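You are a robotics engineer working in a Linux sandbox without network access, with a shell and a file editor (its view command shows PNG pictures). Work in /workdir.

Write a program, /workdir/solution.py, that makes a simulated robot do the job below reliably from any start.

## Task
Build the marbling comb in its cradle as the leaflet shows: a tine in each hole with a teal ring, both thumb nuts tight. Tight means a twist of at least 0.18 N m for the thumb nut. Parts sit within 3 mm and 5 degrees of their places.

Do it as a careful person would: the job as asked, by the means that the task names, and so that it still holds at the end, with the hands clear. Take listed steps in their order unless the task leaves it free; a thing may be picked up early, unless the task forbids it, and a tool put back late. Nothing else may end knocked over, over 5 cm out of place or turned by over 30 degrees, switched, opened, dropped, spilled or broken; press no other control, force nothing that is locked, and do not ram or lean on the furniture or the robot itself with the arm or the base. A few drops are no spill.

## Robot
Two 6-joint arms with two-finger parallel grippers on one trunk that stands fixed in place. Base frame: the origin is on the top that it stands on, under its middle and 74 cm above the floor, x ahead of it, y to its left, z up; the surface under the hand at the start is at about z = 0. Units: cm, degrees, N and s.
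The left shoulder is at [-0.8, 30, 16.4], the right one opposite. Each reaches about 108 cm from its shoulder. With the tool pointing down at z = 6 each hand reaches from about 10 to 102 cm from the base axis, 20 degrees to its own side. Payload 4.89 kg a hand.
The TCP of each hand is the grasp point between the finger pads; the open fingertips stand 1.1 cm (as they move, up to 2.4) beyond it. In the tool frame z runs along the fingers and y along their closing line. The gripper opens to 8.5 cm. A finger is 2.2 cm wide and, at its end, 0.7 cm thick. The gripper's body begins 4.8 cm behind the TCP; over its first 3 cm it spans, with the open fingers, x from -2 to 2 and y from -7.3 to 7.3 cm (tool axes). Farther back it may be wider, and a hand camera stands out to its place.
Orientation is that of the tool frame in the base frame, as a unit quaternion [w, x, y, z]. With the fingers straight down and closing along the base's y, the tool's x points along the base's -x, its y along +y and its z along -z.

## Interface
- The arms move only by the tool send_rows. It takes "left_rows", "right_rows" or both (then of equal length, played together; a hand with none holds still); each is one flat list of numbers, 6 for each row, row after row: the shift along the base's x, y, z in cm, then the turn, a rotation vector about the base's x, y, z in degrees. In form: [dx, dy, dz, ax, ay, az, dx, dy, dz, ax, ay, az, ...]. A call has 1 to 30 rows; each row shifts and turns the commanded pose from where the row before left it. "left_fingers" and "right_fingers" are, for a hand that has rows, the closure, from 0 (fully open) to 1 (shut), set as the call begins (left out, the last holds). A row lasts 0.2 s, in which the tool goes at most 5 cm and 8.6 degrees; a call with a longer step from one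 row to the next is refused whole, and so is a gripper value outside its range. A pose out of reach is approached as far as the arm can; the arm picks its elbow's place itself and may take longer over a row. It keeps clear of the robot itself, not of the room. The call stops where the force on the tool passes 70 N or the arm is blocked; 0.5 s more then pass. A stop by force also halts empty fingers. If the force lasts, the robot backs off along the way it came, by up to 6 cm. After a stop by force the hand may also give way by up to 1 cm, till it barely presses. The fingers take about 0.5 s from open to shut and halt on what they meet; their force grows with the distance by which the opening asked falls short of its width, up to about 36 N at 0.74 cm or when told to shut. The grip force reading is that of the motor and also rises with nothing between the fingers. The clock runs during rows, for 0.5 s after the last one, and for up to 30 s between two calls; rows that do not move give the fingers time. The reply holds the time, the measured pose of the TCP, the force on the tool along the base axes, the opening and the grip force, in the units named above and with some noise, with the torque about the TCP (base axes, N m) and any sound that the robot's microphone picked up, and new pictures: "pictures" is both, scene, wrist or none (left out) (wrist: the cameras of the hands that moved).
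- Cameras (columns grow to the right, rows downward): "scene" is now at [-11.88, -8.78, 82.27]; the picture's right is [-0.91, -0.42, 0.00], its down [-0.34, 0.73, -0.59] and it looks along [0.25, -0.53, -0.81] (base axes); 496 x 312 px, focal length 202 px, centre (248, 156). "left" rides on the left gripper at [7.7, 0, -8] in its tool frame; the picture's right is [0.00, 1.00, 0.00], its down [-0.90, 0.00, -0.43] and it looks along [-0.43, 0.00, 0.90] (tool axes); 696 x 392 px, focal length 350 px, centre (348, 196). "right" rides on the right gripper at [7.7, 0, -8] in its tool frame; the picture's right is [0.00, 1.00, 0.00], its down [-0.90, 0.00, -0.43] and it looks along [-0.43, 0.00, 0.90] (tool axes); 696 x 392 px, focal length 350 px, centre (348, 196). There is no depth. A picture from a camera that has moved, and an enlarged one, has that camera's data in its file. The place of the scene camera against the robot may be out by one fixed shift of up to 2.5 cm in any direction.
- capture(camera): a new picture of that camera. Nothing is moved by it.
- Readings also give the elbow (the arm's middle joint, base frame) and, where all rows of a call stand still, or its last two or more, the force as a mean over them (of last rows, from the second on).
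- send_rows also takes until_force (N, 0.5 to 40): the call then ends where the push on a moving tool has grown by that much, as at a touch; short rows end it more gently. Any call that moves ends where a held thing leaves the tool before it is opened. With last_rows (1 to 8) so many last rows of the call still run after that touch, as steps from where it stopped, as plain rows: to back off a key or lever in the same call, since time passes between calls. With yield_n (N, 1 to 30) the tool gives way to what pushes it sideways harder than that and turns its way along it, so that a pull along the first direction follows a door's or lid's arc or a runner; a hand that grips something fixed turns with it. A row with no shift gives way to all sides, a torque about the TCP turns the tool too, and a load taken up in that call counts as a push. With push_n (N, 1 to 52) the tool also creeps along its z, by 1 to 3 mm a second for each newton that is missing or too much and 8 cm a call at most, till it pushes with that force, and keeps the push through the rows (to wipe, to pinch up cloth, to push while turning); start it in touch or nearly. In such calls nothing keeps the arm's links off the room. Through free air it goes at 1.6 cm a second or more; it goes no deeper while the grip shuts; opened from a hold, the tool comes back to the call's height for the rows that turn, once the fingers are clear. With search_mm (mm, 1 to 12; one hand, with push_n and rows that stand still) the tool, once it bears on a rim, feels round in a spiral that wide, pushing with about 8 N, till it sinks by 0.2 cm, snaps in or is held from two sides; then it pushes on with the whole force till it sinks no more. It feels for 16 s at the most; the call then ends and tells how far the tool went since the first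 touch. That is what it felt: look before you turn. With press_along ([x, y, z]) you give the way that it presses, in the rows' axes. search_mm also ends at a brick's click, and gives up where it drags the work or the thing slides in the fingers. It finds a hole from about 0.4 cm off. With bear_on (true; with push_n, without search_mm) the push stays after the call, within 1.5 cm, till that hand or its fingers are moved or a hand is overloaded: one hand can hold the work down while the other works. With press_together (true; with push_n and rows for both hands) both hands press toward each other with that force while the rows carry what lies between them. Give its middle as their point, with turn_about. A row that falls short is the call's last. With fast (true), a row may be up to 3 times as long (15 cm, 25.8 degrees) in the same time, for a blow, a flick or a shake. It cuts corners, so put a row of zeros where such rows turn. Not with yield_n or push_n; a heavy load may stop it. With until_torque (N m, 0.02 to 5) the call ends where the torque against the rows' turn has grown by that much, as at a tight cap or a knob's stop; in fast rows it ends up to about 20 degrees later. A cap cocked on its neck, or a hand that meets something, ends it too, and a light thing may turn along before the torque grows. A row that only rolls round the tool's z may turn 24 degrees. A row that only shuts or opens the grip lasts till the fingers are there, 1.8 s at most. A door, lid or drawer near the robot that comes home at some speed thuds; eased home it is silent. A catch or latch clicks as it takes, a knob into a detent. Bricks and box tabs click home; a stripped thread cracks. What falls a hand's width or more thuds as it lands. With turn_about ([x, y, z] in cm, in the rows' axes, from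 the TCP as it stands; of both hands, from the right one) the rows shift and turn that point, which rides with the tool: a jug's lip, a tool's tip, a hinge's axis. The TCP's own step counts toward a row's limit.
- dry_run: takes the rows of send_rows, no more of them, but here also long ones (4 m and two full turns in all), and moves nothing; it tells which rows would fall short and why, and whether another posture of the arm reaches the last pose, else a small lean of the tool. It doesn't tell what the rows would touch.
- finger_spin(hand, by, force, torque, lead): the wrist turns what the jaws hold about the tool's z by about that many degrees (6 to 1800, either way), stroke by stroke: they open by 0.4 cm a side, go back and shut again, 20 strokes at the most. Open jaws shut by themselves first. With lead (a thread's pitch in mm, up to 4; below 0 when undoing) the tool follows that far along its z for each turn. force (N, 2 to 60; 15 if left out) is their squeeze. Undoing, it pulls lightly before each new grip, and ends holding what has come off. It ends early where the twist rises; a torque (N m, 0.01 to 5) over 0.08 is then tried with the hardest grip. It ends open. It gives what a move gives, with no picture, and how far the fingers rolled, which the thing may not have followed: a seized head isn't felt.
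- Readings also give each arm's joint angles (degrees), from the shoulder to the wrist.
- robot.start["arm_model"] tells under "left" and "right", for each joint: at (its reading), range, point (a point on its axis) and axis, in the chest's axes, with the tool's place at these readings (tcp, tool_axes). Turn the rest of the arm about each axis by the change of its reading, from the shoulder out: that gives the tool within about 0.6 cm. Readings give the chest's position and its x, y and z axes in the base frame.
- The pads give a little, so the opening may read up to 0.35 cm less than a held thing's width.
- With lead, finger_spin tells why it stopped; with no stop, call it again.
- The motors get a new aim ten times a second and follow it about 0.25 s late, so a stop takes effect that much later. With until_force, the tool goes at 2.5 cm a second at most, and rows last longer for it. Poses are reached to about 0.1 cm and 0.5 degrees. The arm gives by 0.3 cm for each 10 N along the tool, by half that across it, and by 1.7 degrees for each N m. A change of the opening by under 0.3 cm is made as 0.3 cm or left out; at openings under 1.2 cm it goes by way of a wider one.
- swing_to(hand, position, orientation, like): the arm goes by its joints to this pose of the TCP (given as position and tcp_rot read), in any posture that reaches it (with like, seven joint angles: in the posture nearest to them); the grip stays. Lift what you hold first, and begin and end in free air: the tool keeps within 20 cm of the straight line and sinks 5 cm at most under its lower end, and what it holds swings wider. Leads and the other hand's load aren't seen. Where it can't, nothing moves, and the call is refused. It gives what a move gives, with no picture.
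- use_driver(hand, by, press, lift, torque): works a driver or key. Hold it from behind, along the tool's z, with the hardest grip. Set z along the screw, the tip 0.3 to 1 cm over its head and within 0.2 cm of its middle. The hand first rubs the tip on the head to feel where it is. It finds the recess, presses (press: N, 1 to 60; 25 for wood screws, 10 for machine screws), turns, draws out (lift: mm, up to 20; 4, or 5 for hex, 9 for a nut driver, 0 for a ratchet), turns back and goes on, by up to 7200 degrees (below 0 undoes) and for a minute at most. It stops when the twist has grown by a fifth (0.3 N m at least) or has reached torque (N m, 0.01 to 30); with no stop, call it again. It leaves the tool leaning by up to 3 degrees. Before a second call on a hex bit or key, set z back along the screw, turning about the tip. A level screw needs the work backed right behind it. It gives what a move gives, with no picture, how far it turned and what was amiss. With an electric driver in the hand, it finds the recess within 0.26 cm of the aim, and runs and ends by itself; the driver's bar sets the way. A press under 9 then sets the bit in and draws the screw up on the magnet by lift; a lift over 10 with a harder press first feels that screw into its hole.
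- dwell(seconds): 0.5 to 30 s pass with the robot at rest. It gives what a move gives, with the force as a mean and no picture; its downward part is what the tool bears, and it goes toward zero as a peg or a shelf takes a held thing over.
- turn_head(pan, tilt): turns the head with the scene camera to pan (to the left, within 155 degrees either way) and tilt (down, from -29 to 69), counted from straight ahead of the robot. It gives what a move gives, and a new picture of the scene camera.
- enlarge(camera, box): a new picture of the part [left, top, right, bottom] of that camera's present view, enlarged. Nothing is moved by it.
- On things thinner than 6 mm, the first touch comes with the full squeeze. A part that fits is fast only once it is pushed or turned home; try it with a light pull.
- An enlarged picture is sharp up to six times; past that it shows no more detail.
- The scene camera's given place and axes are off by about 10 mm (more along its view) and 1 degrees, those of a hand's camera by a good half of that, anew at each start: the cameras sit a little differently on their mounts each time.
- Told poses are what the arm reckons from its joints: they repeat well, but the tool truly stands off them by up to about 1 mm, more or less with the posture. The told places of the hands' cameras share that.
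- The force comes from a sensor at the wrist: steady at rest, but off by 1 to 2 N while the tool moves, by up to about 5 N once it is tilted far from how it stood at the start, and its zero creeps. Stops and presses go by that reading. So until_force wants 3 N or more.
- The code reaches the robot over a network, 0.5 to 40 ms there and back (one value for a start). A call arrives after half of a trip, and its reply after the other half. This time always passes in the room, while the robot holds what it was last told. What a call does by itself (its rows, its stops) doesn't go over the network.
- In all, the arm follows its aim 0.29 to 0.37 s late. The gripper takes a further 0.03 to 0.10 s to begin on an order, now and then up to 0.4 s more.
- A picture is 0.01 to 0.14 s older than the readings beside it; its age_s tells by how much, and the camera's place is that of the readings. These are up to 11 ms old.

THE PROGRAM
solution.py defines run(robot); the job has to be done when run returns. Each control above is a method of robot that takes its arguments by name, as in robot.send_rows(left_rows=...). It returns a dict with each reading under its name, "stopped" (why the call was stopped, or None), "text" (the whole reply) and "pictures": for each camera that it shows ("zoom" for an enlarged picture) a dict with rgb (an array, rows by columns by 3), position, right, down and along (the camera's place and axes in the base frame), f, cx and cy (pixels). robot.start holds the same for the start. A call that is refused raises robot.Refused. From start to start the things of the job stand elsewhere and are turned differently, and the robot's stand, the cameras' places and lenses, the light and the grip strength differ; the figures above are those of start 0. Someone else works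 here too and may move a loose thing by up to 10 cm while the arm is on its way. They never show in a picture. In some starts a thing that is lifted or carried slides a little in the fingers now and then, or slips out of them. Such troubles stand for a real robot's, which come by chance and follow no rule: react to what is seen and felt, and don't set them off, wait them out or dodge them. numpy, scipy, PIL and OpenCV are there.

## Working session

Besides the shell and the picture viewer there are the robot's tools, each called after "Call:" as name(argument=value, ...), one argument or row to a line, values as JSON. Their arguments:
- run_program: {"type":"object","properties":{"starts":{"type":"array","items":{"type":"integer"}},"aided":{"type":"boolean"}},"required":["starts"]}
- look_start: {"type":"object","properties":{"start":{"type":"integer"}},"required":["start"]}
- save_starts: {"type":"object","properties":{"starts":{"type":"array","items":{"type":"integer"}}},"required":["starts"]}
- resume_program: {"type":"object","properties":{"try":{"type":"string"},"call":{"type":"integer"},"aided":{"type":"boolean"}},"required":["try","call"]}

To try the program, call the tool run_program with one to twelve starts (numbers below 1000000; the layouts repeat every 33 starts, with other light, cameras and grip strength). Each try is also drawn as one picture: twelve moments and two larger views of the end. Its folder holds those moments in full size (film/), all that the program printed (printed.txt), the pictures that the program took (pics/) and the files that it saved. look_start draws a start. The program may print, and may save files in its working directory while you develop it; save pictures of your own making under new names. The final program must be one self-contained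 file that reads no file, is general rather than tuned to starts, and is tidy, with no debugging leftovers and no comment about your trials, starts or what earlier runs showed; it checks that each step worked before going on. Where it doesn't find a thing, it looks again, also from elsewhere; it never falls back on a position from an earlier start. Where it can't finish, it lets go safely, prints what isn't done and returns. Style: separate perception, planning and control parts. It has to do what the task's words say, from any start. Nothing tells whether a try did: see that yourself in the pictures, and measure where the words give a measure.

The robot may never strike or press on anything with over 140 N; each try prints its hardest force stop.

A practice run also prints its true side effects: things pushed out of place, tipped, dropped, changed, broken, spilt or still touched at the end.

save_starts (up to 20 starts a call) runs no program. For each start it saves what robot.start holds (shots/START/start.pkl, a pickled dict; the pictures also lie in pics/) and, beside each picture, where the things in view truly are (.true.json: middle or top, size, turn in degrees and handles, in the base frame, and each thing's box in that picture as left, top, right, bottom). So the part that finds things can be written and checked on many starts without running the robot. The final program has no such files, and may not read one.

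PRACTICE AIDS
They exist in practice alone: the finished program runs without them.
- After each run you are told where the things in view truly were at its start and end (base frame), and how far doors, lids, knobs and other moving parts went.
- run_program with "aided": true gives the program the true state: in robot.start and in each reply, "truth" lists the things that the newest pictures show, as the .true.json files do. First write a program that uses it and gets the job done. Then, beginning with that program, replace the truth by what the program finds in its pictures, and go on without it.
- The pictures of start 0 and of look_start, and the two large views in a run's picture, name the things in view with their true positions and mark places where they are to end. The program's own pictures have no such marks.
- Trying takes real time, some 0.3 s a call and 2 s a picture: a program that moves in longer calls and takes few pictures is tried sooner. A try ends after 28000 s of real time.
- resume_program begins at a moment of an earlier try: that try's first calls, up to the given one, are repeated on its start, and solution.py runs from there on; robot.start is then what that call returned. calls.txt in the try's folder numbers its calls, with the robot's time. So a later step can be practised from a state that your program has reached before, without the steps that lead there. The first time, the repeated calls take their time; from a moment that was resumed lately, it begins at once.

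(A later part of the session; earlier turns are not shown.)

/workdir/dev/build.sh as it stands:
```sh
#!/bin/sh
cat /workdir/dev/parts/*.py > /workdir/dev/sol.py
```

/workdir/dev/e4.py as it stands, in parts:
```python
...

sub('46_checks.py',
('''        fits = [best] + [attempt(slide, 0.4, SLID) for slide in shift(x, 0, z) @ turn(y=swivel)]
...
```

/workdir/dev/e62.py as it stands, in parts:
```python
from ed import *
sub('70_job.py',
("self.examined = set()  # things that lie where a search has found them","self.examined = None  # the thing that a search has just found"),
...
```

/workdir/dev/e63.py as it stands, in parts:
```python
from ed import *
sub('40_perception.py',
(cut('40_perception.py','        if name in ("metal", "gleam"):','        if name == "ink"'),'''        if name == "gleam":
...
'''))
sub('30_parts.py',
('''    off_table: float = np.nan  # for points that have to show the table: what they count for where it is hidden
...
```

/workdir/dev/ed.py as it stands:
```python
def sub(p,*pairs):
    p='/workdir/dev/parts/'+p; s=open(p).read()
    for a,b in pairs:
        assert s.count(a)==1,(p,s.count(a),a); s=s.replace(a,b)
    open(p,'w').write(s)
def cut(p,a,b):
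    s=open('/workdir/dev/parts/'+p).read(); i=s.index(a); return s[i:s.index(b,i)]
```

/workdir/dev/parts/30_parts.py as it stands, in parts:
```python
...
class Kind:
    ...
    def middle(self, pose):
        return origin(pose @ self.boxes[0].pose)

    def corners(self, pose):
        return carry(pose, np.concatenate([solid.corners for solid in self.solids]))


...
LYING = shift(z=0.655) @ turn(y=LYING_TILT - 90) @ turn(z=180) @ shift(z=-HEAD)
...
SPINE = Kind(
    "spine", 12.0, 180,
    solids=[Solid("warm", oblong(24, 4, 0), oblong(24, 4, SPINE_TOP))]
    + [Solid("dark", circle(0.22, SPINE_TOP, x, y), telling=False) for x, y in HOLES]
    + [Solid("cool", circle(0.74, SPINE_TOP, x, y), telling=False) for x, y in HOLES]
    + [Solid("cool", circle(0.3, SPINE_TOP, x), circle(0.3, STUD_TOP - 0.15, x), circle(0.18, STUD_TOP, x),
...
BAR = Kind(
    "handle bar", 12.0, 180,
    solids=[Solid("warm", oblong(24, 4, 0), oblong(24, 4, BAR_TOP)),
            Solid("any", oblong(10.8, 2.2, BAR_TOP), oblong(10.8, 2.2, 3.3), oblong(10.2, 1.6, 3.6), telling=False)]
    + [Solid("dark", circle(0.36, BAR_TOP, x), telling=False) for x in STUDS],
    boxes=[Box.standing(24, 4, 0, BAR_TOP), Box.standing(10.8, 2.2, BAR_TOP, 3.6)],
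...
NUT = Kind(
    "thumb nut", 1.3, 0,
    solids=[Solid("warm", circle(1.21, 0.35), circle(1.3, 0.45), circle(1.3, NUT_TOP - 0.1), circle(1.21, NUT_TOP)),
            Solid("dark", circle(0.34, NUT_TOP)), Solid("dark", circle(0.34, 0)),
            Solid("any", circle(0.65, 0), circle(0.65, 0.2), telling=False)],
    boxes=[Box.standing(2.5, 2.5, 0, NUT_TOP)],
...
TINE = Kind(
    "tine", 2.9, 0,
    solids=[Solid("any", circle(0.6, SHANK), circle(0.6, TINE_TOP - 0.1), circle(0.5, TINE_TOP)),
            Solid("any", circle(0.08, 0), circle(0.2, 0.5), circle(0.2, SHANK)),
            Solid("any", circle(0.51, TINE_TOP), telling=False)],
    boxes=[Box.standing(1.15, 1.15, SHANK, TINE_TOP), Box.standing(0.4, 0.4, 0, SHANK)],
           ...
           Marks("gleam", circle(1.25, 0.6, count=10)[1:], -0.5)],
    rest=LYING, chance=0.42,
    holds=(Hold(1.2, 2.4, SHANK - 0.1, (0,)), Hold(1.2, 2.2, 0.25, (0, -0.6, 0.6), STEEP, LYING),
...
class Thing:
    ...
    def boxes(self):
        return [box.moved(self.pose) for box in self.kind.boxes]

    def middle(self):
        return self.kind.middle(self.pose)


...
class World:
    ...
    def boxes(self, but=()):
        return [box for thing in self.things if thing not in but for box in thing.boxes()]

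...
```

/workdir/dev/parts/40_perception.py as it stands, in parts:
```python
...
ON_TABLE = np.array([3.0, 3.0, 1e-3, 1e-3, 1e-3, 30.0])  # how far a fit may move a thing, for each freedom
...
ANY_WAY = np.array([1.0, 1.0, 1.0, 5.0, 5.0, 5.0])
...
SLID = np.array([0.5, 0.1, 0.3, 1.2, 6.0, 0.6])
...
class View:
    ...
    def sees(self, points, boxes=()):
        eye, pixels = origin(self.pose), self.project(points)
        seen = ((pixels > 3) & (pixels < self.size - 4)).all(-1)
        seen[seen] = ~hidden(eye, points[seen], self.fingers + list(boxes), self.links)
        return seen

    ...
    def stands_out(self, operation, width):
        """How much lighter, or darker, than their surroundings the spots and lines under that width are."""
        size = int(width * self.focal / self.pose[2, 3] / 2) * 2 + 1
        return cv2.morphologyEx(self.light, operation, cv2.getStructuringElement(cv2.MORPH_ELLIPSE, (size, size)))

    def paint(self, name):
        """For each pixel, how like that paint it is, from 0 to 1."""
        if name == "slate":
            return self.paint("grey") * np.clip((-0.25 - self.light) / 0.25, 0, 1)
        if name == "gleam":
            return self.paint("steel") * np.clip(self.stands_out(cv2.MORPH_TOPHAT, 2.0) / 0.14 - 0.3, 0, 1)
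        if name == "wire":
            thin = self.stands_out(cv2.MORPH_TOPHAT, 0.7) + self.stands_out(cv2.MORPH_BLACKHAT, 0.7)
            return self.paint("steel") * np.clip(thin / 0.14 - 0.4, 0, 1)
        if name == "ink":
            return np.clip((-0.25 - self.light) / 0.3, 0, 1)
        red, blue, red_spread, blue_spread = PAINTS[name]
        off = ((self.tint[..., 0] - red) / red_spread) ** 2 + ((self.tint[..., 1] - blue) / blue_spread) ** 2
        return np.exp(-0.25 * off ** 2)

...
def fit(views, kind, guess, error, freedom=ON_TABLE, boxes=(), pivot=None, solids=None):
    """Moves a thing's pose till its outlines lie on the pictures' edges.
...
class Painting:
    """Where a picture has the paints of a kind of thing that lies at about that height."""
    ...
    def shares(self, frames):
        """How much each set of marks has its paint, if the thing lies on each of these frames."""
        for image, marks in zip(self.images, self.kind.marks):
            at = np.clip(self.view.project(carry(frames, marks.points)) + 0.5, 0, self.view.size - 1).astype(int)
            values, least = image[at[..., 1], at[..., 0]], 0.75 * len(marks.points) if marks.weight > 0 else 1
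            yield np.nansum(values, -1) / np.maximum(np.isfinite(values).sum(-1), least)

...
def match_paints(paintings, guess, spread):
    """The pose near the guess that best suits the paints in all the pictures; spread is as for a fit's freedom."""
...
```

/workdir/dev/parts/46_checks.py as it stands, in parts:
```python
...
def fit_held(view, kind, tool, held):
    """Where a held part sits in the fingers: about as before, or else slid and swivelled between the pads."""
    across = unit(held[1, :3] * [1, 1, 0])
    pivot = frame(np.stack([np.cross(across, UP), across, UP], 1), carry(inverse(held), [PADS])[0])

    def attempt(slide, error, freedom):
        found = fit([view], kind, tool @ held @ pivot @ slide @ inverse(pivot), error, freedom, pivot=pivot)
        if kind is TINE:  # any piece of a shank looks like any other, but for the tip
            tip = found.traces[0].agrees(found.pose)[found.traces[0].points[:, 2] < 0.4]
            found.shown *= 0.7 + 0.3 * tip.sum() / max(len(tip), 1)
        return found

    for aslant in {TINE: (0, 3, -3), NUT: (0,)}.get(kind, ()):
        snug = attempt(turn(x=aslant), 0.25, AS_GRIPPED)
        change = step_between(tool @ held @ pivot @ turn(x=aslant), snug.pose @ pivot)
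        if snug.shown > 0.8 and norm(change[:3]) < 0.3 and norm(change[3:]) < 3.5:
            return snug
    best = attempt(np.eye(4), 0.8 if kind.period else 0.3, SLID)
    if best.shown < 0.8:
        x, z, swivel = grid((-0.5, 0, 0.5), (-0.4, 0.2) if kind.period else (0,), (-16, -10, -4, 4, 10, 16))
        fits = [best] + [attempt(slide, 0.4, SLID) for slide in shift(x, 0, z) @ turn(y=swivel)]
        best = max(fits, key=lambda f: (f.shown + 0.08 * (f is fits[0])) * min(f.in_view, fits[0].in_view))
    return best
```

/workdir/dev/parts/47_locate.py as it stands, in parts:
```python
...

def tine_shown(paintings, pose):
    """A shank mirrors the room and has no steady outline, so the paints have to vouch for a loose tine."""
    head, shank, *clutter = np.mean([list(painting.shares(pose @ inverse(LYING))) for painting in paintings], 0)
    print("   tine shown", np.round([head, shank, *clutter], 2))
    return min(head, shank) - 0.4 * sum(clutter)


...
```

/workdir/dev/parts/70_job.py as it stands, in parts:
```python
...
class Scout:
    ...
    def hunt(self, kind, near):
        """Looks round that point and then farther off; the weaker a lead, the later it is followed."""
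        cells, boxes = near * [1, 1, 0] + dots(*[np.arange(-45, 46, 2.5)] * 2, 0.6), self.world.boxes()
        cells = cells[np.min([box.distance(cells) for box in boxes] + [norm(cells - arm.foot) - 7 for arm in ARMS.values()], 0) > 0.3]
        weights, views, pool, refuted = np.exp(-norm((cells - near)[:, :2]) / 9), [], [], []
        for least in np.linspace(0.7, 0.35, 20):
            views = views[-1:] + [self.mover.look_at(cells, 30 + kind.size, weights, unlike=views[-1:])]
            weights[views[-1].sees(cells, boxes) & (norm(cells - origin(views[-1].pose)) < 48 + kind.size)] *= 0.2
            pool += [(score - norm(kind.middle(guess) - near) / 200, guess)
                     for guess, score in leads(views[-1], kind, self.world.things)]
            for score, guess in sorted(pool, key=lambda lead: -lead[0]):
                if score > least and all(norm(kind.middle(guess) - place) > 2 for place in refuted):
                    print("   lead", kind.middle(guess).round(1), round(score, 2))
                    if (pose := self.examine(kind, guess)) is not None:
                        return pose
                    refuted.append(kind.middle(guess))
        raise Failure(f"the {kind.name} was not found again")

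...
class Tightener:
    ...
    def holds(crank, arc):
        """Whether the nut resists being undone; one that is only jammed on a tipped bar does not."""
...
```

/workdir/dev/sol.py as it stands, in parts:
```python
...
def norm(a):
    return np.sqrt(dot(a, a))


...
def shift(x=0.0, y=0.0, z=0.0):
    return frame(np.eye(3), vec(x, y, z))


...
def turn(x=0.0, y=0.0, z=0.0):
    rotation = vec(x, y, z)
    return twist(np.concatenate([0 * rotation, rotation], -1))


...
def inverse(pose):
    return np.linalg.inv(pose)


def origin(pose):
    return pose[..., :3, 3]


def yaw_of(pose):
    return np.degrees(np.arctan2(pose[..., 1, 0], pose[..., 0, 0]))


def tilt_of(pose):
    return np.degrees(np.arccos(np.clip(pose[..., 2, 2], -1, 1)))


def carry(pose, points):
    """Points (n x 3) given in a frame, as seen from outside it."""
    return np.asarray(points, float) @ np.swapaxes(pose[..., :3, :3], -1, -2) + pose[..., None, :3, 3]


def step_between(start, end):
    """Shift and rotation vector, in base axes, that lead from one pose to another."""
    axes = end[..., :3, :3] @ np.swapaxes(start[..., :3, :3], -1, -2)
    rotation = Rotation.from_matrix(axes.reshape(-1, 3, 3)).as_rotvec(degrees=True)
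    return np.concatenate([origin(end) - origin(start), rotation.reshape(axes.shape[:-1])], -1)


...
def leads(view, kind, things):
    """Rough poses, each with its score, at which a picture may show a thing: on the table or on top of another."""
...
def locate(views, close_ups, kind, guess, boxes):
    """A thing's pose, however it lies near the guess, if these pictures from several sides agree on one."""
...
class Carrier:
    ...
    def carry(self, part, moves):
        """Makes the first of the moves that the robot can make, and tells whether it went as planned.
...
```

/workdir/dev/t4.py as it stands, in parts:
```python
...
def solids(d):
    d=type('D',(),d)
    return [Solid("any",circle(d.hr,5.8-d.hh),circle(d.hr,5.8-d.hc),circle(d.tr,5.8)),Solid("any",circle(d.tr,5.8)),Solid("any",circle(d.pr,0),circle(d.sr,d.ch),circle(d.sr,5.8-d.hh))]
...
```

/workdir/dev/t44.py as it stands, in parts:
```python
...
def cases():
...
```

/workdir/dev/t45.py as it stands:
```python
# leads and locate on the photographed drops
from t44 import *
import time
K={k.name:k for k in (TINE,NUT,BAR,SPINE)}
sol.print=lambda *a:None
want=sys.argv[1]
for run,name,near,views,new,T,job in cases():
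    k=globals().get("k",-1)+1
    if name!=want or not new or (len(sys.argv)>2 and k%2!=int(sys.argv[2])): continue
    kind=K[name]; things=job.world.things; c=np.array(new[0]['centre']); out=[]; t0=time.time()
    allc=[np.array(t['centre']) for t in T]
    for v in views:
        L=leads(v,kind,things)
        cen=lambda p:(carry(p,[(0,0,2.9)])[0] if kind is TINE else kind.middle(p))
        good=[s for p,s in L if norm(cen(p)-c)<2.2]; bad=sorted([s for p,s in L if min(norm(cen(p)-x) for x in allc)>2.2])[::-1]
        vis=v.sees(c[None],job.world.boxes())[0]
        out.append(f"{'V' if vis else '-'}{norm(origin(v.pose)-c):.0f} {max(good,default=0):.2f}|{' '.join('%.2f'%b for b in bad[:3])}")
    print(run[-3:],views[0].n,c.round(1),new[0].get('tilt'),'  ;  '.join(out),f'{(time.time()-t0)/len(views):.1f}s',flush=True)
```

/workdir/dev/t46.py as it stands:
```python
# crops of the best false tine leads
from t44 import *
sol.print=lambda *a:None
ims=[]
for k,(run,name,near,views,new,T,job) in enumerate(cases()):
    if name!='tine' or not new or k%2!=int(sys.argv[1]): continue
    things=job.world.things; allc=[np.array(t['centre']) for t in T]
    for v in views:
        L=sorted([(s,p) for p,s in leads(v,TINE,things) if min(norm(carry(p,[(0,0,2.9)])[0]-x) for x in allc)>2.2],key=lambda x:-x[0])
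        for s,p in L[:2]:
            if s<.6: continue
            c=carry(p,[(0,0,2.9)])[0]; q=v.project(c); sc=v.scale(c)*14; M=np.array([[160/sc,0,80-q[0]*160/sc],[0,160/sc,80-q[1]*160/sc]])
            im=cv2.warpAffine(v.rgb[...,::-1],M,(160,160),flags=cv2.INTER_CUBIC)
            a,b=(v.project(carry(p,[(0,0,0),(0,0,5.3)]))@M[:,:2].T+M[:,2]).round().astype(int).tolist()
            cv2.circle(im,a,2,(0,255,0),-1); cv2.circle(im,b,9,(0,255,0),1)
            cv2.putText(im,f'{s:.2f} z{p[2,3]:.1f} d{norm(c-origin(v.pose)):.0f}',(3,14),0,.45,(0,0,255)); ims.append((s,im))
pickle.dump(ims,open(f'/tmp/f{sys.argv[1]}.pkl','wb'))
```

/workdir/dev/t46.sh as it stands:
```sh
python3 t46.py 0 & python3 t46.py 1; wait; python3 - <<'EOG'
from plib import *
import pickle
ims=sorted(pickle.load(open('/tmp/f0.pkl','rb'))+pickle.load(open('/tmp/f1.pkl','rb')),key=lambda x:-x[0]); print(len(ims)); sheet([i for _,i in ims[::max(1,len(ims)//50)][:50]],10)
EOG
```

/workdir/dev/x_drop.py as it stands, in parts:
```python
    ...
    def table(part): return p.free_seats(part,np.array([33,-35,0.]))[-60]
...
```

View /workdir/pics/m.png

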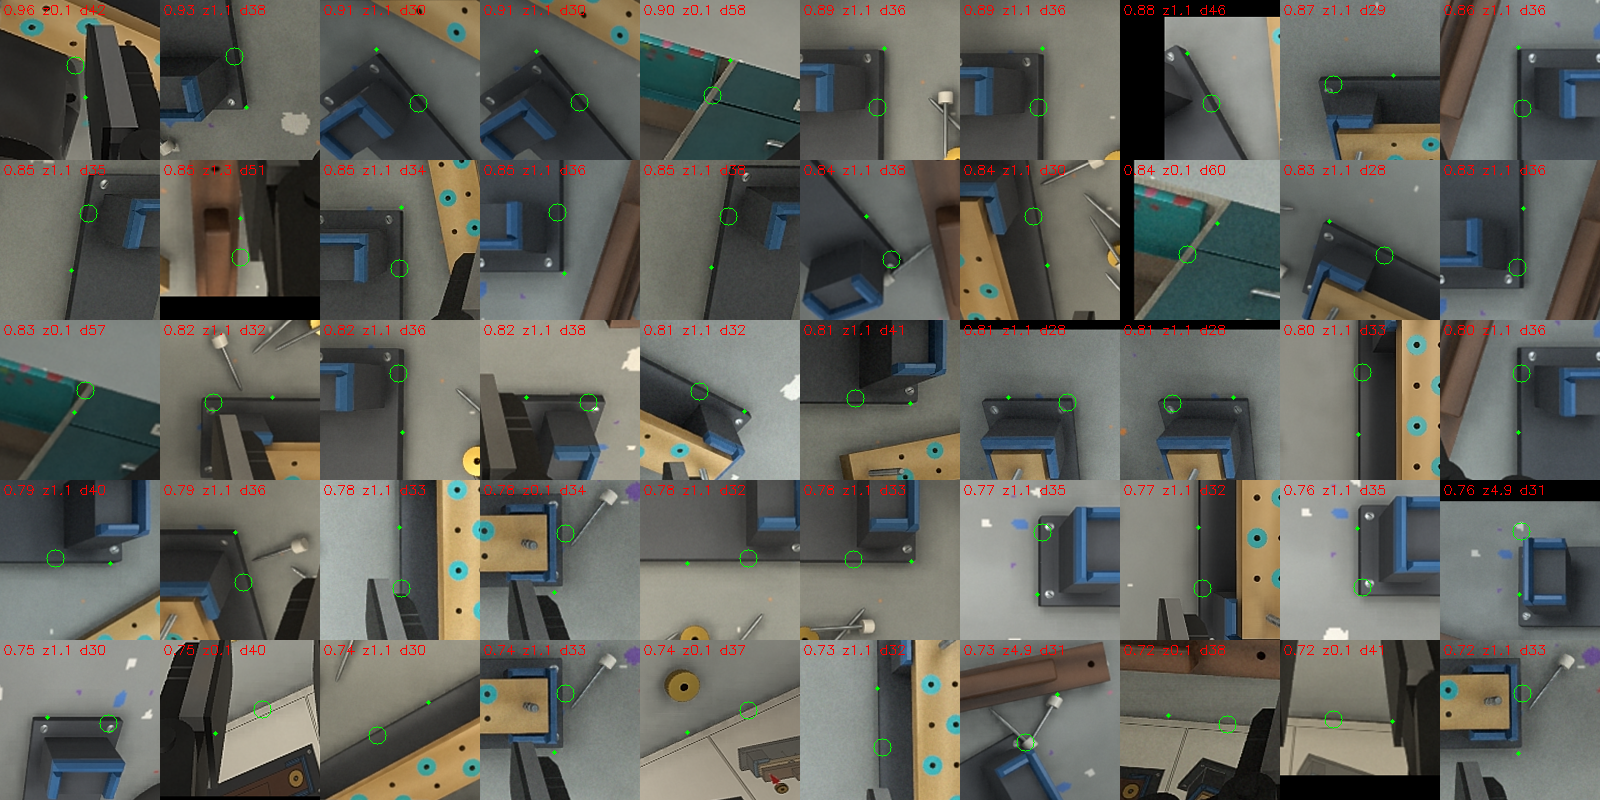

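```bash
cd /workdir/dev && cat > e64.py <<'EOF'
from ed import *
sub('40_perception.py',
('''            return self.paint("steel") * np.clip(self.stands_out(cv2.MORPH_TOPHAT, 2.0) / 0.14 - 0.3, 0, 1)
''','''            lighter = np.minimum(self.stands_out(cv2.MORPH_TOPHAT, 2.0), self.light + 0.1)
            return self.paint("steel") * np.clip(lighter / 0.14 - 0.3, 0, 1)
'''))
EOF
python3 e64.py && sh build.sh && (python3 t45.py tine 0 > /tmp/a.txt & python3 t45.py tine 1 > /tmp/b.txt; wait; sort /tmp/a.txt /tmp/b.txt); sed -i 's/if s<.6: continue/if s<.55: continue/' t46.py; sh t46.sh
```

```text
100 111 [ 30.5 -33.1   1.1] 100 V32 0.92|0.40  ;  V33 0.78|0.56 0.42  ;  V34 0.94|0.43 1.3s
100 177 [ 30.6 -35.    1.4] 75 V29 0.00|0.62 0.59 0.50  ;  V31 0.00|0.71 0.65 0.61  ;  -33 0.00|0.54 0.52 0.45 1.2s
100 202 [ 30.6 -19.6   0.4] 85 V34 0.00|0.72  ;  V32 0.94|0.55 0.41 0.41  ;  V30 0.89|0.58 0.50 0.48 1.2s
100 228 [ 28.4 -38.8   0.4] 85 V31 0.90|0.59 0.54 0.49  ;  V31 0.95|0.67 0.63 0.62  ;  -34 0.00|0.54 0.46 0.43 1.2s
100 59 [ 32.7 -40.1   0.4] 85 V32 0.98|0.48 0.45  ;  V32 0.97|0.55 0.48 0.47  ;  -35 0.00| 1.3s
100 85 [ 31.5 -31.9   0.4] 85 V32 0.97|0.50 0.43 0.40  ;  V33 0.90|0.48 0.46 0.43  ;  V34 0.98| 1.3s
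109 104 [ 23.9 -58.2   0.4] 85 V35 0.83|0.49 0.47  ;  V45 0.65|0.55 0.47 0.46  ;  V37 0.81|0.78 0.44 0.41 1.3s
109 196 [ 17.9 -21.8   0.4] 85 V33 0.95|0.46 0.45 0.44  ;  V32 0.95|0.53 0.49 0.44  ;  V30 0.94|0.58 0.54 0.48 1.2s
109 226 [ 22.9 -21.2   0.4] 85 V32 0.99|0.51 0.47 0.46  ;  V34 0.86|0.58 0.54 0.51  ;  -39 0.00|0.82 0.47 0.43 1.1s
109 253 [ 27.3 -45.4   0.8] 95 V28 0.99|0.50 0.41  ;  -34 0.00|0.53 0.52 0.46  ;  V32 0.99|0.79 0.63 0.62 1.1s
109 48 [ 23.8 -75.6   0.4] 85 -42 0.00|0.49 0.46 0.43  ;  -42 0.00|0.50 0.48 0.46  ;  V45 0.71|0.76 0.62 0.44 1.3s
109 74 [ 25.2 -55.    1. ] 72 V33 0.91|0.59 0.46 0.41  ;  V41 0.66|0.45 0.44 0.40  ;  V34 0.62| 1.3s
111 106 [ 15.1 -57.8   0.4] 85 V46 0.64|0.60 0.52  ;  V41 0.97|0.44  ;  V37 0.97|0.50 0.50 1.1s
111 57 [ 27.4 -76.4   0.4] 85 -48 0.00|0.57 0.45 0.44  ;  -37 0.00|0.64 0.64 0.49  ;  V40 0.96|0.49 0.42 0.40 1.2s
111 83 [ 37.1 -27.8   0.4] 85 V33 0.99|0.59 0.56 0.52  ;  V31 0.91|0.69 0.58 0.56  ;  V34 0.96|0.57 0.50 0.44 1.2s
116 106 [ 23.6 -69.2   0.4] 85 -40 0.00|0.57  ;  -28 0.00|0.65 0.53 0.48  ;  V36 0.91|0.49 1.2s
116 192 [  8.9 -14.1   0.4] 85 V45 0.76|0.59 0.55 0.54  ;  V41 0.99|0.57 0.52 0.52  ;  -33 0.00|0.67 0.59 0.42 1.2s
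116 218 [ 18.7 -23.8   0.4] 85 V33 0.96|0.53 0.53 0.52  ;  V35 0.71|0.55 0.53 0.48  ;  -40 0.00|0.62 0.56 0.45 1.1s
116 245 [ 35.  -43.7   0.4] 85 V28 0.99|0.54 0.53 0.53  ;  -36 0.00|0.55 0.53 0.45  ;  V33 0.98|0.63 0.60 0.60 1.0s
116 53 [ 13.5 -77.    0.4] 85 -44 0.00|0.41  ;  -32 0.00|0.59 0.56 0.54  ;  V39 0.92|0.61 0.44 1.2s
116 79 [ 35.  -50.7   0.4] 85 V35 0.95|0.48  ;  V34 0.98|  ;  V38 0.92|0.46 1.2s
118 176 [ 14.8 -27.8   0.4] 85 V35 0.76|0.71 0.59 0.57  ;  V38 0.90|0.73 0.66 0.55  ;  -32 0.00|0.75 0.66 0.66 1.2s
118 203 [ 34.3 -49.1   0.4] 85 V32 0.97|0.75 0.70 0.57  ;  V40 0.79|0.54 0.46 0.42  ;  V33 1.00|0.64 0.63 0.60 1.2s
118 229 [ 35.6 -66.6   0.4] 85 V35 0.97|0.66 0.58 0.57  ;  V46 0.73|0.68 0.63 0.62  ;  V41 0.91|0.79 0.70 0.44 1.2s
60
```

View /workdir/pics/m.png

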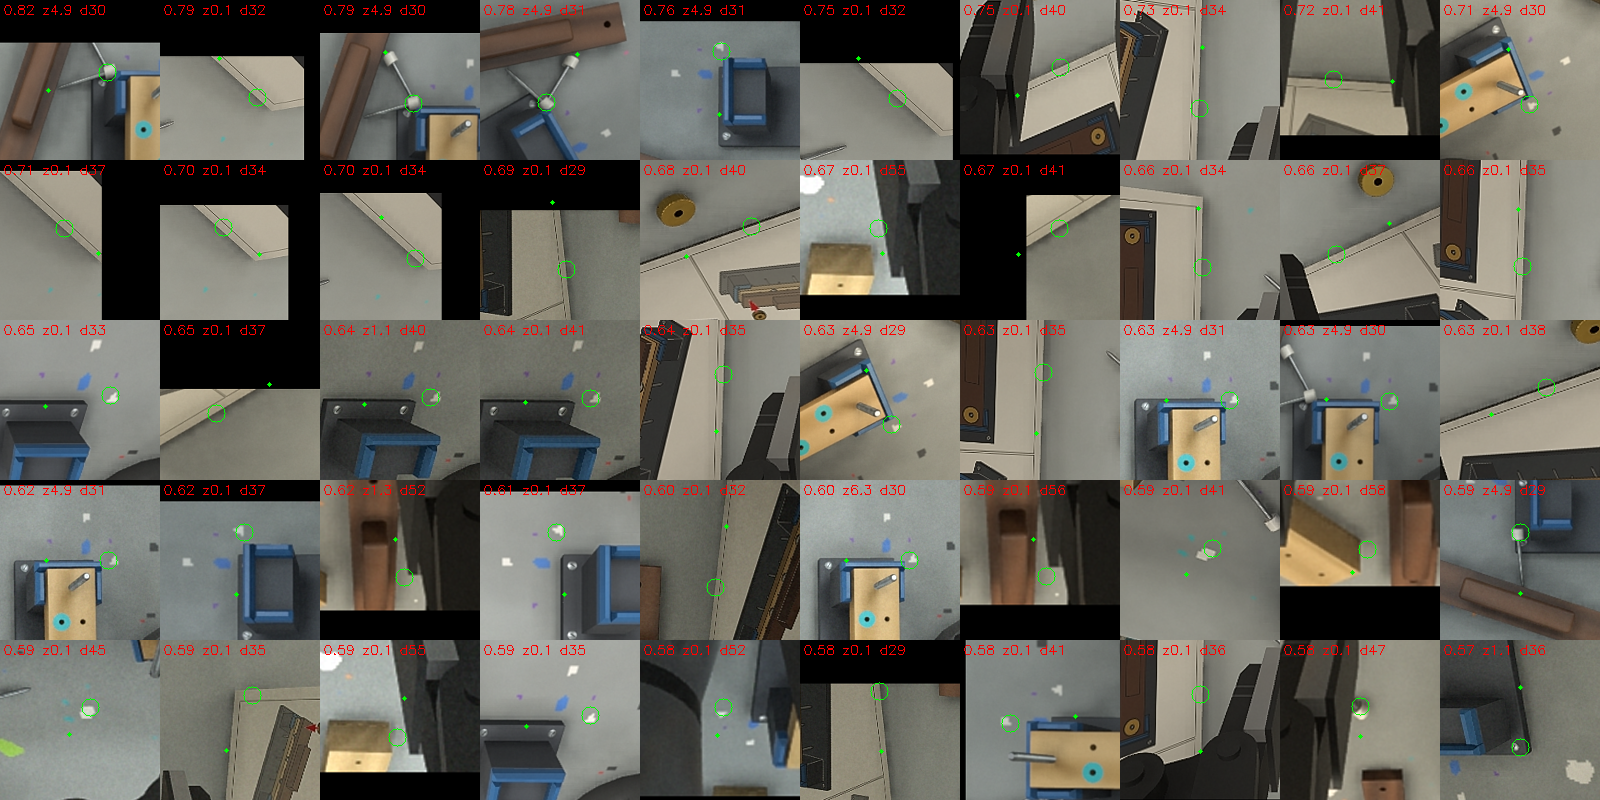

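```bash
cd /workdir/dev && cat > t47.py <<'EOF'
# locate on true and false leads
from t44 import *
import time
K={k.name:k for k in (TINE,NUT,BAR,SPINE)}
log=[]
sol.print=lambda *a:log.append(' '.join(map(str,a)).strip())
want=sys.argv[1]; ims=[]
for k,(run,name,near,views,new,T,job) in enumerate(cases()):
    if name!=want or not new or (len(sys.argv)>2 and k%2!=int(sys.argv[2])): continue
    kind=K[name]; things=job.world.things; boxes=job.world.boxes(); c=np.array(new[0]['centre'])
    allc=[np.array(t['centre']) for t in T]
    size=np.array(new[0]['size'])
    cen=lambda p:carry(p,[(0,0,{TINE:2.9,NUT:.7,BAR:1.8,SPINE:2.4}[kind])])[0]
    L=sorted([(s,p) for v in views for p,s in leads(v,kind,things)],key=lambda x:-x[0])
    good=[x for x in L if norm(cen(x[1])-c)<2.6][:1]; bad=[x for x in L if min(norm(cen(x[1])-y) for y in allc)>2.6][:2]
    for tag,(s,p) in [('T',x) for x in good]+[('f',x) for x in bad]:
        vs=[v for v in views if v.sees(kind.corners(p),boxes).mean()>.7]
        if len(vs)<2: continue
        del log[:]; t0=time.time(); q=locate(vs,vs,kind,p,boxes)
        print(run[-3:],views[0].n,tag,f'{s:.2f}',len(vs),' '.join(log),'None' if q is None else f'err {(cen(q)-c).round(2)} tilt {tilt_of(q):.0f}/{new[0].get("tilt")}',f'{time.time()-t0:.1f}s',flush=True)
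EOF
python3 t47.py tine 0 > /tmp/a.txt 2>&1 & python3 t47.py tine 1 > /tmp/b.txt 2>&1; wait; sort -k3,3 -k1,2 /tmp/a.txt /tmp/b.txt
```

```text
100 111 T 0.94 3 tine shown [1.   0.99 0.12 0.  ] err [ 0.26  0.31 -0.63] tilt 84/100 0.4s
100 177 T 0.94 2 tine shown [0.99 0.95 0.01 0.  ] err [ 0.25  2.23 -0.93] tilt 84/75 0.3s
100 202 T 0.94 2 tine shown [1.   0.95 0.01 0.  ] err [0.06 0.02 0.07] tilt 84/85 0.3s
100 228 T 0.95 2 tine shown [0.99 0.92 0.   0.  ] err [0.08 0.06 0.07] tilt 84/85 0.3s
100 59 T 0.98 2 tine shown [1.   0.99 0.   0.  ] err [-0.14 -0.13  0.07] tilt 84/85 0.3s
100 85 T 0.98 3 tine shown [1.   0.98 0.   0.  ] err [-0.07 -0.13  0.07] tilt 84/85 0.5s
109 104 T 0.83 2 tine shown [0.99 0.87 0.02 0.  ] err [ 0.03 -0.07  0.07] tilt 84/85 0.3s
109 196 T 0.95 3 tine shown [1.   0.95 0.03 0.  ] err [-0.03  0.04  0.07] tilt 84/85 0.4s
109 226 T 0.99 2 tine shown [1.   0.91 0.   0.  ] err [-0.07 -0.01  0.07] tilt 83/85 0.3s
109 253 T 0.99 2 tine shown [1. 1. 0. 0.] err [-0.06  0.03 -0.08] tilt 93/95 0.3s
109 74 T 0.91 2 tine shown [0.96 0.87 0.1  0.01] err [-0.18 -0.01  0.2 ] tilt 67/72 0.3s
111 106 T 0.97 2 tine shown [1.   0.97 0.   0.  ] err [-0.09 -0.02  0.07] tilt 84/85 0.3s
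111 83 T 0.99 3 tine shown [1. 1. 0. 0.] err [-0.01 -0.04  0.07] tilt 84/85 0.4s
116 192 T 0.99 2 tine shown [0.99 0.99 0.02 0.1 ] err [-0.08  0.39  0.07] tilt 84/85 0.3s
116 218 T 0.96 2 tine shown [0.99 0.95 0.   0.  ] err [0.   0.06 0.07] tilt 84/85 0.3s
116 245 T 0.99 2 tine shown [1.   0.99 0.   0.  ] err [0.03 0.05 0.07] tilt 84/85 0.3s
116 79 T 0.98 3 tine shown [1.   0.94 0.   0.  ] err [0.06 0.03 0.07] tilt 84/85 0.5s
118 176 T 0.90 2 tine shown [0.99 0.97 0.01 0.  ] err [-0.05 -0.02  0.07] tilt 84/85 0.3s
118 203 T 1.00 3 tine shown [1.  0.9 0.  0. ] err [-0.19 -0.04  0.45] tilt 74/85 0.4s
118 229 T 0.97 3 tine shown [0.99 0.98 0.02 0.  ] err [-0.04 -0.    0.07] tilt 84/85 0.4s
100 111 f 0.43 3 tine shown [0.99 0.96 0.24 0.01] err [ 0.3   0.14 -0.23] tilt 74/100 0.4s
100 111 f 0.56 2 tine shown [0.26 0.74 0.15 0.  ] None 0.3s
100 202 f 0.58 3 tine shown [1.   0.34 0.02 0.04] None 0.4s
100 202 f 0.72 2 tine shown [0.47 0.55 0.06 0.08] None 0.3s
100 59 f 0.48 3 tine shown [0.2  0.57 0.   0.06] None 0.5s
100 59 f 0.55 2 tine shown [0.2  0.67 0.1  0.  ] None 0.3s
100 85 f 0.48 2 tine shown [0.77 0.33 0.   0.12] None 0.3s
100 85 f 0.50 2 tine shown [0.78 0.25 0.   0.  ] None 0.3s
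109 104 f 0.78 3 tine shown [0.57 0.6  0.14 0.05] err [0.34 1.06 2.09] tilt 72/85 0.4s
109 196 f 0.54 2 tine shown [1.   0.08 0.   0.  ] None 0.3s
109 196 f 0.58 2 tine shown [0.94 0.55 0.   0.  ] err [ -3.93 -35.38   0.92] tilt 65/85 0.3s
109 226 f 0.82 3 tine shown [0.48 0.73 0.07 0.04] err [  2.67 -33.2    1.09] tilt 61/85 0.4s
109 253 f 0.63 2 tine shown [0.32 0.74 0.08 0.  ] None 0.3s
109 253 f 0.79 3 tine shown [0.57 0.6  0.09 0.06] err [ -3.54 -11.72   0.42] tilt 67/95 0.4s
109 48 f 0.62 3 tine shown [0.89 0.48 0.03 0.06] err [-7.04 20.11  0.61] tilt 98/85 0.5s
109 48 f 0.76 3 tine shown [0.25 0.45 0.02 0.  ] None 0.5s
109 74 f 0.46 2 tine shown [0.94 0.18 0.   0.  ] None 0.3s
109 74 f 0.59 3 tine shown [0.81 0.33 0.08 0.04] None 0.5s
111 57 f 0.64 3 tine shown [0.32 0.34 0.07 0.  ] None 0.4s
116 106 f 0.57 3 tine shown [0.81 0.41 0.02 0.  ] None 0.4s
116 106 f 0.65 3 tine shown [0.88 0.45 0.01 0.03] err [-7.02 13.7   0.68] tilt 100/85 0.4s
116 192 f 0.59 2 tine shown [1.   0.41 0.06 0.06] None 0.3s
116 218 f 0.56 2 tine shown [0.17 0.83 0.08 0.  ] None 0.3s
116 218 f 0.62 2 tine shown [0.23 0.77 0.05 0.  ] None 0.3s
116 245 f 0.60 2 tine shown [0.3  0.7  0.06 0.  ] None 0.3s
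116 53 f 0.59 3 tine shown [0.79 0.47 0.04 0.01] err [ 3.25 21.49  0.39] tilt 94/85 0.5s
116 53 f 0.61 3 tine shown [0.83 0.51 0.05 0.02] err [ 3.1  21.53  0.63] tilt 99/85 0.5s
116 79 f 0.46 3 tine shown [0.16 0.33 0.04 0.01] None 0.4s
116 79 f 0.48 3 tine shown [0.27 0.52 0.   0.  ] None 0.4s
118 176 f 0.75 2 tine shown [0.71 0.75 0.03 0.  ] err [ 27.62 -19.47   0.07] tilt 84/85 0.3s
118 229 f 0.79 2 tine shown [0.61 0.87 0.02 0.01] err [ 6.52 13.01  0.07] tilt 84/85 0.3s
```

```bash
cd /workdir/dev && cat > e65.py <<'EOF'
from ed import *
s=open('parts/47_locate.py').read()
s=s[:s.index('def tine_shown')]+'''def match_tine(views, close_ups, guess, spread, boxes):
    """Fits a loose tine.  Its shank mirrors the room and has no steady outline, so the paints have to vouch for it."""
    paintings = [Painting(view, TINE, boxes, origin(guess @ inverse(LYING))[2]) for view in views]
    pose = match_paints(paintings, guess, spread)
    head, shank, *clutter = np.mean([list(painting.shares(pose @ inverse(LYING))) for painting in paintings], 0)
    edges = fit(close_ups, TINE, pose, 0.25, spread * [0.4, 0.4, 0.4, 0, 0, 0] + 1e-3, boxes, solids=TINE.solids[:1])
    print("   tine shown", np.round([head, shank, *clutter, edges.shown], 2))
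    return replace(edges, pose=edges.pose if edges.shown > 0.7 else pose, shown=min(head, shank) - 0.4 * sum(clutter))


def slide(views, close_ups, kind, guess, boxes):
    """Fits a loose thing that may only have slid and turned on what it lies on."""
    if kind is TINE:
        return match_tine(views, close_ups, guess, np.array([0.6, 0.6, 0, 0, 0, 7]), boxes)
    return fit(close_ups, kind, guess, 0.6, ON_TABLE, boxes)


def refit(view, kind, pose, boxes):
    """A loose thing's pose, if the picture shows it about where that pose puts it."""
    found = slide([view], [view], kind, pose, boxes)
    print("   refit", kind.name, round(found.shown, 2), round(found.in_view, 2), step_between(pose, found.pose).round(2))
    return found.pose if found.shown >= (0.35 if kind is TINE else 0.7) and found.in_view >= 0.25 else None


def locate(views, close_ups, kind, guess, boxes):
    """A thing's pose, however it lies near the guess, if these pictures from several sides agree on one."""
    if kind is TINE:
        best = match_tine(views, close_ups, guess, np.array([0.6, 0.6, 0.7, 9, 9, 9]), boxes)
    else:
        paintings = [Painting(view, kind, boxes, guess[2, 3]) for view in views]
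        pose = match_paints(paintings, guess, np.array([0.6, 0.6, 0.7, 4, 4, 4]) * np.repeat([1, kind.period > 0], 3))
        starts = pose @ shift(z=kind.marks[0].points[0, 2] - 0.3) @ kind.tumbles @ shift(*-kind.middle(np.eye(4)))
        fits = [fit(close_ups, kind, start, min(kind.size / 3, 1.3), ANY_WAY * [1, 1, 1, 3, 3, 3], boxes) for start in starts]
        best = max(fits, key=lambda f: f.shown * min(f.in_view, 0.6))
        print("   locate", [round(f.shown, 2) for f in fits], round(best.in_view, 2))
    laid = slide(views, close_ups, kind, laid_down(kind, best.pose), boxes)
    print("   laid", round(best.shown, 2), round(laid.shown, 2))
    best = laid if laid.shown > best.shown - 0.05 else best
    return best.pose if best.shown > kind.chance and best.in_view > 0.4 else None


def laid_down(kind, pose):
    """The nearest of the poses in which the thing lies flat on the table."""
    heading = turn(z=np.degrees(np.arctan2(pose[1, 2], pose[0, 2])))
    tilt = min(tilt_of(np.array([kind.rest] + [hold.lie for hold in kind.holds[1:]])), key=lambda t: abs(t - tilt_of(pose)))
    spin = yaw_of(inverse(heading @ turn(y=tilt_of(pose))) @ pose) if kind.period else 0.0
    turned = heading @ turn(y=tilt) @ turn(z=spin)
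    pose = shift(*kind.middle(pose) - kind.middle(turned)) @ turned
    return shift(z=-kind.corners(pose)[:, 2].min()) @ pose
'''
open('parts/47_locate.py','w').write(s)
sub('30_parts.py',('rest=LYING, chance=0.42,','rest=LYING,'))
sub('46_checks.py',('def attempt(slide, error, freedom):','def attempt(slip, error, freedom):'),('pivot @ slide @','pivot @ slip @'),('[attempt(slide, 0.4, SLID) for slide in','[attempt(slip, 0.4, SLID) for slip in'))
sub('70_job.py',('np.linspace(0.7, 0.35, 20)','np.linspace(0.72, 0.35, 20)'))
EOF
python3 e65.py; sh build.sh; python3 t47.py tine 0 > /tmp/a.txt 2>&1 & python3 t47.py tine 1 > /tmp/b.txt 2>&1; wait; sort -k3,3 -k1,2 /tmp/a.txt /tmp/b.txt | grep -v "f .*None" | sed 's/tine shown//g'; for k in 'thumb nut' 'handle bar' spine; do python3 t47.py "$k"; done
```

```text
100 111 T 0.94 3  [1.   0.99 0.12 0.   0.81]  [0.99 0.96 0.14 0.   0.81] laid 0.94 0.91 err [ 0.32  0.36 -0.63] tilt 84/100 0.9s
100 177 T 0.94 2  [0.99 0.95 0.01 0.   0.68]  [0.99 0.95 0.02 0.   0.68] laid 0.95 0.94 err [ 0.21  2.18 -0.93] tilt 84/75 0.6s
100 202 T 0.94 2  [1.   0.95 0.01 0.   0.9 ]  [0.99 0.89 0.01 0.   0.9 ] laid 0.94 0.89 err [ 0.06  0.02 -0.13] tilt 82/85 0.6s
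100 228 T 0.95 2  [0.99 0.92 0.   0.   0.85]  [0.99 0.95 0.   0.   0.85] laid 0.92 0.95 err [0.06 0.1  0.07] tilt 83/85 0.6s
100 59 T 0.98 2  [1.   0.99 0.   0.   1.  ]  [1.   0.88 0.   0.   1.  ] laid 0.99 0.88 err [-0.11 -0.15 -0.22] tilt 80/85 0.6s
100 85 T 0.98 3  [1.   0.98 0.   0.   0.83]  [1.   0.98 0.   0.   0.79] laid 0.98 0.98 err [ 0.   -0.11  0.07] tilt 83/85 0.9s
109 104 T 0.83 2  [0.99 0.87 0.02 0.   1.  ]  [0.99 0.88 0.02 0.   0.89] laid 0.86 0.87 err [0.04 0.01 0.07] tilt 83/85 0.6s
109 196 T 0.95 3  [1.   0.95 0.03 0.   0.81]  [0.99 0.96 0.06 0.   0.81] laid 0.93 0.93 err [0.04 0.03 0.07] tilt 84/85 0.8s
109 226 T 0.99 2  [1.   0.91 0.   0.   0.7 ]  [1.   0.91 0.   0.   0.74] laid 0.91 0.91 err [-0.13 -0.    0.07] tilt 83/85 0.6s
109 253 T 0.99 2  [1. 1. 0. 0. 1.]  [1.   0.96 0.02 0.   0.81] laid 1.0 0.96 err [ 0.02 -0.02 -0.33] tilt 84/95 0.5s
109 74 T 0.91 2  [0.96 0.87 0.1  0.01 0.73]  [0.58 0.92 0.1  0.02 0.71] laid 0.83 0.53 err [-0.18 -0.   -0.17] tilt 67/72 0.6s
111 106 T 0.97 2  [1.   0.97 0.   0.   0.95]  [1.   0.99 0.   0.   1.  ] laid 0.97 0.99 err [-0.02  0.01  0.07] tilt 83/85 0.5s
111 83 T 0.99 3  [1.   1.   0.   0.   0.89]  [1.   1.   0.   0.   0.93] laid 1.0 1.0 err [ 0.02 -0.07  0.07] tilt 84/85 0.8s
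116 192 T 0.99 2  [0.99 0.99 0.02 0.1  0.79]  [0.99 0.93 0.   0.1  0.84] laid 0.94 0.89 err [-0.07  0.37 -0.31] tilt 85/85 0.5s
116 218 T 0.96 2  [0.99 0.95 0.   0.   0.81]  [0.96 0.93 0.   0.   0.71] laid 0.95 0.92 err [0.15 0.04 0.07] tilt 84/85 0.5s
116 245 T 0.99 2  [1.   0.99 0.   0.   0.85]  [1.   0.99 0.   0.   0.95] laid 0.99 0.99 err [-0.    0.06  0.07] tilt 83/85 0.5s
116 79 T 0.98 3  [1.   0.94 0.   0.   0.73]  [1.   0.88 0.   0.   0.74] laid 0.94 0.88 err [0.07 0.04 0.  ] tilt 85/85 0.9s
118 176 T 0.90 2  [0.99 0.97 0.01 0.   0.68]  [0.99 0.96 0.03 0.   0.84] laid 0.97 0.95 err [ 0.04 -0.09  0.07] tilt 84/85 0.6s
118 203 T 1.00 3  [1.   0.9  0.   0.   0.73]  [1.   0.83 0.   0.01 0.83] laid 0.9 0.83 err [-0.19 -0.03 -0.46] tilt 74/85 0.8s
118 229 T 0.97 3  [0.99 0.98 0.02 0.   0.93]  [0.98 0.98 0.03 0.03 0.82] laid 0.97 0.95 err [-0.05  0.13  0.07] tilt 83/85 0.9s
100 111 f 0.43 3  [0.99 0.96 0.24 0.01 0.81]  [0.99 0.96 0.14 0.   0.81] laid 0.86 0.91 err [ 0.32  0.36 -0.63] tilt 84/100 1.0s
100 255 T 0.87 2 locate [np.float64(0.79), np.float64(0.63), np.float64(0.65), np.float64(0.62), np.float64(0.61), np.float64(0.53), np.float64(0.47), np.float64(0.57), np.float64(0.86), np.float64(0.57), np.float64(0.4), np.float64(0.39), np.float64(0.32), np.float64(0.42), np.float64(0.39), np.float64(0.38), np.float64(0.41), np.float64(0.35), np.float64(0.53), np.float64(0.51), np.float64(0.51), np.float64(0.4), np.float64(0.53), np.float64(0.5), np.float64(0.59), np.float64(0.46)] 0.74 laid 0.86 0.8 err [0.09 0.1  0.07] tilt 9/0 1.7s
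100 255 f 0.64 3 locate [np.float64(0.17), np.float64(0.04), np.float64(0.15), np.float64(0.08), np.float64(0.11), np.float64(0.17), np.float64(0.22), np.float64(0.16), np.float64(0.14), np.float64(0.22), np.float64(0.34), np.float64(0.18), np.float64(0.09), np.float64(0.1), np.float64(0.23), np.float64(0.23), np.float64(0.1), np.float64(0.11), np.float64(0.09), np.float64(0.15), np.float64(0.08), np.float64(0.11), np.float64(0.17), np.float64(0.11), np.float64(0.14), np.float64(0.19)] 0.77 laid 0.34 0.11 None 2.5s
109 136 T 0.87 3 locate [np.float64(0.48), np.float64(0.57), np.float64(0.77), np.float64(0.57), np.float64(0.59), np.float64(0.64), np.float64(0.52), np.float64(0.43), np.float64(0.34), np.float64(0.57), np.float64(0.59), np.float64(0.56), np.float64(0.63), np.float64(0.47), np.float64(0.58), np.float64(0.62), np.float64(0.44), np.float64(0.64), np.float64(0.47), np.float64(0.48), np.float64(0.48), np.float64(0.62), np.float64(0.95), np.float64(0.53), np.float64(0.64), np.float64(0.53)] 0.64 laid 0.95 0.45 err [-0.04  0.08 -0.01] tilt 128/130 2.6s
109 280 T 0.87 3 locate [np.float64(0.87), np.float64(0.73), np.float64(0.58), np.float64(0.54), np.float64(0.55), np.float64(0.85), np.float64(0.73), np.float64(0.73), np.float64(0.6), np.float64(0.54), np.float64(0.42), np.float64(0.38), np.float64(0.33), np.float64(0.38), np.float64(0.29), np.float64(0.44), np.float64(0.31), np.float64(0.42), np.float64(0.4), np.float64(0.49), np.float64(0.51), np.float64(0.52), np.float64(0.43), np.float64(0.44), np.float64(0.41), np.float64(0.43)] 0.76 laid 0.87 0.86 err [-0.05  0.04  0.  ] tilt 0/0 2.5s
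115 52 T 0.53 3 locate [np.float64(0.33), np.float64(0.17), np.float64(0.27), np.float64(0.31), np.float64(0.21), np.float64(0.34), np.float64(0.32), np.float64(0.37), np.float64(0.3), np.float64(0.32), np.float64(0.43), np.float64(0.33), np.float64(0.17), np.float64(0.33), np.float64(0.29), np.float64(0.46), np.float64(0.28), np.float64(0.3), np.float64(0.26), np.float64(0.39), np.float64(0.24), np.float64(0.22), np.float64(0.38), np.float64(0.2), np.float64(0.17), np.float64(0.22)] 0.57 laid 0.43 0.42 None 2.7s
116 133 T 0.85 3 locate [np.float64(0.85), np.float64(0.43), np.float64(0.7), np.float64(0.63), np.float64(0.28), np.float64(0.27), np.float64(0.84), np.float64(0.84), np.float64(0.67), np.float64(0.71), np.float64(0.29), np.float64(0.38), np.float64(0.33), np.float64(0.5), np.float64(0.21), np.float64(0.29), np.float64(0.41), np.float64(0.31), np.float64(0.22), np.float64(0.39), np.float64(0.34), np.float64(0.4), np.float64(0.22), np.float64(0.15), np.float64(0.0), np.float64(0.25)] 0.81 laid 0.85 1.0 None 2.6s
116 272 T 0.79 2 locate [np.float64(0.98), np.float64(0.82), np.float64(0.32), np.float64(0.89), np.float64(0.74), np.float64(0.66), np.float64(0.68), np.float64(0.69), np.float64(0.79), np.float64(0.86), np.float64(0.53), np.float64(0.3), np.float64(0.36), np.float64(0.59), np.float64(0.5), np.float64(0.49), np.float64(0.39), np.float64(0.52), np.float64(0.65), np.float64(0.59), np.float64(0.41), np.float64(0.43), np.float64(0.5), np.float64(0.54), np.float64(0.56), np.float64(0.62)] 0.78 laid 0.98 0.95 err [-0.02 -0.01 -0.  ] tilt 0/0 1.7s
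118 49 T 0.86 3 locate [np.float64(0.87), np.float64(0.8), np.float64(0.66), np.float64(0.58), np.float64(0.65), np.float64(0.64), np.float64(0.6), np.float64(0.57), np.float64(0.61), np.float64(0.52), np.float64(0.33), np.float64(0.3), np.float64(0.57), np.float64(0.62), np.float64(0.39), np.float64(0.34), np.float64(0.55), np.float64(0.51), np.float64(0.45), np.float64(0.41), np.float64(0.42), np.float64(0.32), np.float64(0.46), np.float64(0.5), np.float64(0.51), np.float64(0.58)] 0.76 laid 0.87 0.89 err [-0.02  0.11 -0.  ] tilt 0/0 2.6s
118 253 T 0.83 3 locate [np.float64(0.89), np.float64(0.96), np.float64(0.96), np.float64(0.95), np.float64(0.76), np.float64(0.77), np.float64(0.74), np.float64(0.77), np.float64(0.72), np.float64(0.94), np.float64(0.69), np.float64(0.51), np.float64(0.52), np.float64(0.51), np.float64(0.66), np.float64(0.59), np.float64(0.44), np.float64(0.6), np.float64(0.71), np.float64(0.72), np.float64(0.67), np.float64(0.6), np.float64(0.66), np.float64(0.53), np.float64(0.59), np.float64(0.72)] 0.8 laid 0.96 0.71 err [-0.15 -0.   -0.19] tilt 11/180 2.6s
100 286 T 0.76 2 locate [np.float64(1.0), np.float64(0.81), np.float64(0.63), np.float64(0.81), np.float64(0.61), np.float64(0.65), np.float64(0.5), np.float64(0.67), np.float64(0.43), np.float64(1.0)] 1.0 laid 1.0 0.07 err [-0.01 -0.08 -2.28] tilt 180/0 1.2s
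109 304 T 0.89 3 locate [np.float64(0.37), np.float64(0.29), np.float64(0.56), np.float64(0.17), np.float64(0.56), np.float64(0.3), np.float64(0.86), np.float64(0.48), np.float64(0.86), np.float64(0.36)] 1.0 laid 0.86 0.42 err [-0.09 -0.05 -0.02] tilt 109/111 1.8s
109 304 f 0.78 3 locate [np.float64(0.27), np.float64(0.3), np.float64(0.27), np.float64(0.26), np.float64(0.31), np.float64(0.36), np.float64(0.29), np.float64(0.36), np.float64(0.51), np.float64(0.29)] 1.0 laid 0.51 0.42 None 1.8s
109 304 f 0.77 3 locate [np.float64(0.18), np.float64(0.24), np.float64(0.42), np.float64(0.21), np.float64(0.17), np.float64(0.14), np.float64(0.51), np.float64(0.37), np.float64(0.86), np.float64(0.32)] 1.0 laid 0.86 0.42 err [-0.09 -0.05 -0.02] tilt 109/111 1.8s
115 76 T 0.76 3 locate [np.float64(0.89), np.float64(0.89), np.float64(0.68), np.float64(0.54), np.float64(0.69), np.float64(0.23), np.float64(0.37), np.float64(0.69), np.float64(0.74), np.float64(0.89)] 1.0 laid 0.89 0.9 err [ 0.01 -0.08 -0.  ] tilt 0/0 1.8s
115 76 f 0.57 2 locate [np.float64(0.53), np.float64(0.52), np.float64(0.42), np.float64(0.48), np.float64(0.23), np.float64(0.37), np.float64(0.2), np.float64(0.27), np.float64(0.47), np.float64(0.87)] 1.0 laid 0.87 0.04 err [ 0.05  0.   -2.38] tilt 178/0 1.3s
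115 107 T 0.83 3 locate [np.float64(0.38), np.float64(0.85), np.float64(0.18), np.float64(0.85), np.float64(0.5), np.float64(0.49), np.float64(0.41), np.float64(0.46), np.float64(0.82), np.float64(0.37)] 0.98 laid 0.85 0.17 err [ 1.42 -2.53  1.64] tilt 62/119 2.4s
115 107 f 0.75 3 locate [np.float64(0.25), np.float64(0.46), np.float64(0.14), np.float64(0.46), np.float64(0.32), np.float64(0.41), np.float64(0.32), np.float64(0.4), np.float64(0.45), np.float64(0.16)] 0.98 laid 0.46 0.06 None 2.3s
115 107 f 0.67 2 locate [np.float64(0.16), np.float64(0.29), np.float64(0.22), np.float64(0.29), np.float64(0.35), np.float64(0.35), np.float64(0.34), np.float64(0.35), np.float64(0.27), np.float64(0.21)] 0.92 laid 0.35 0.13 None 1.5s
```

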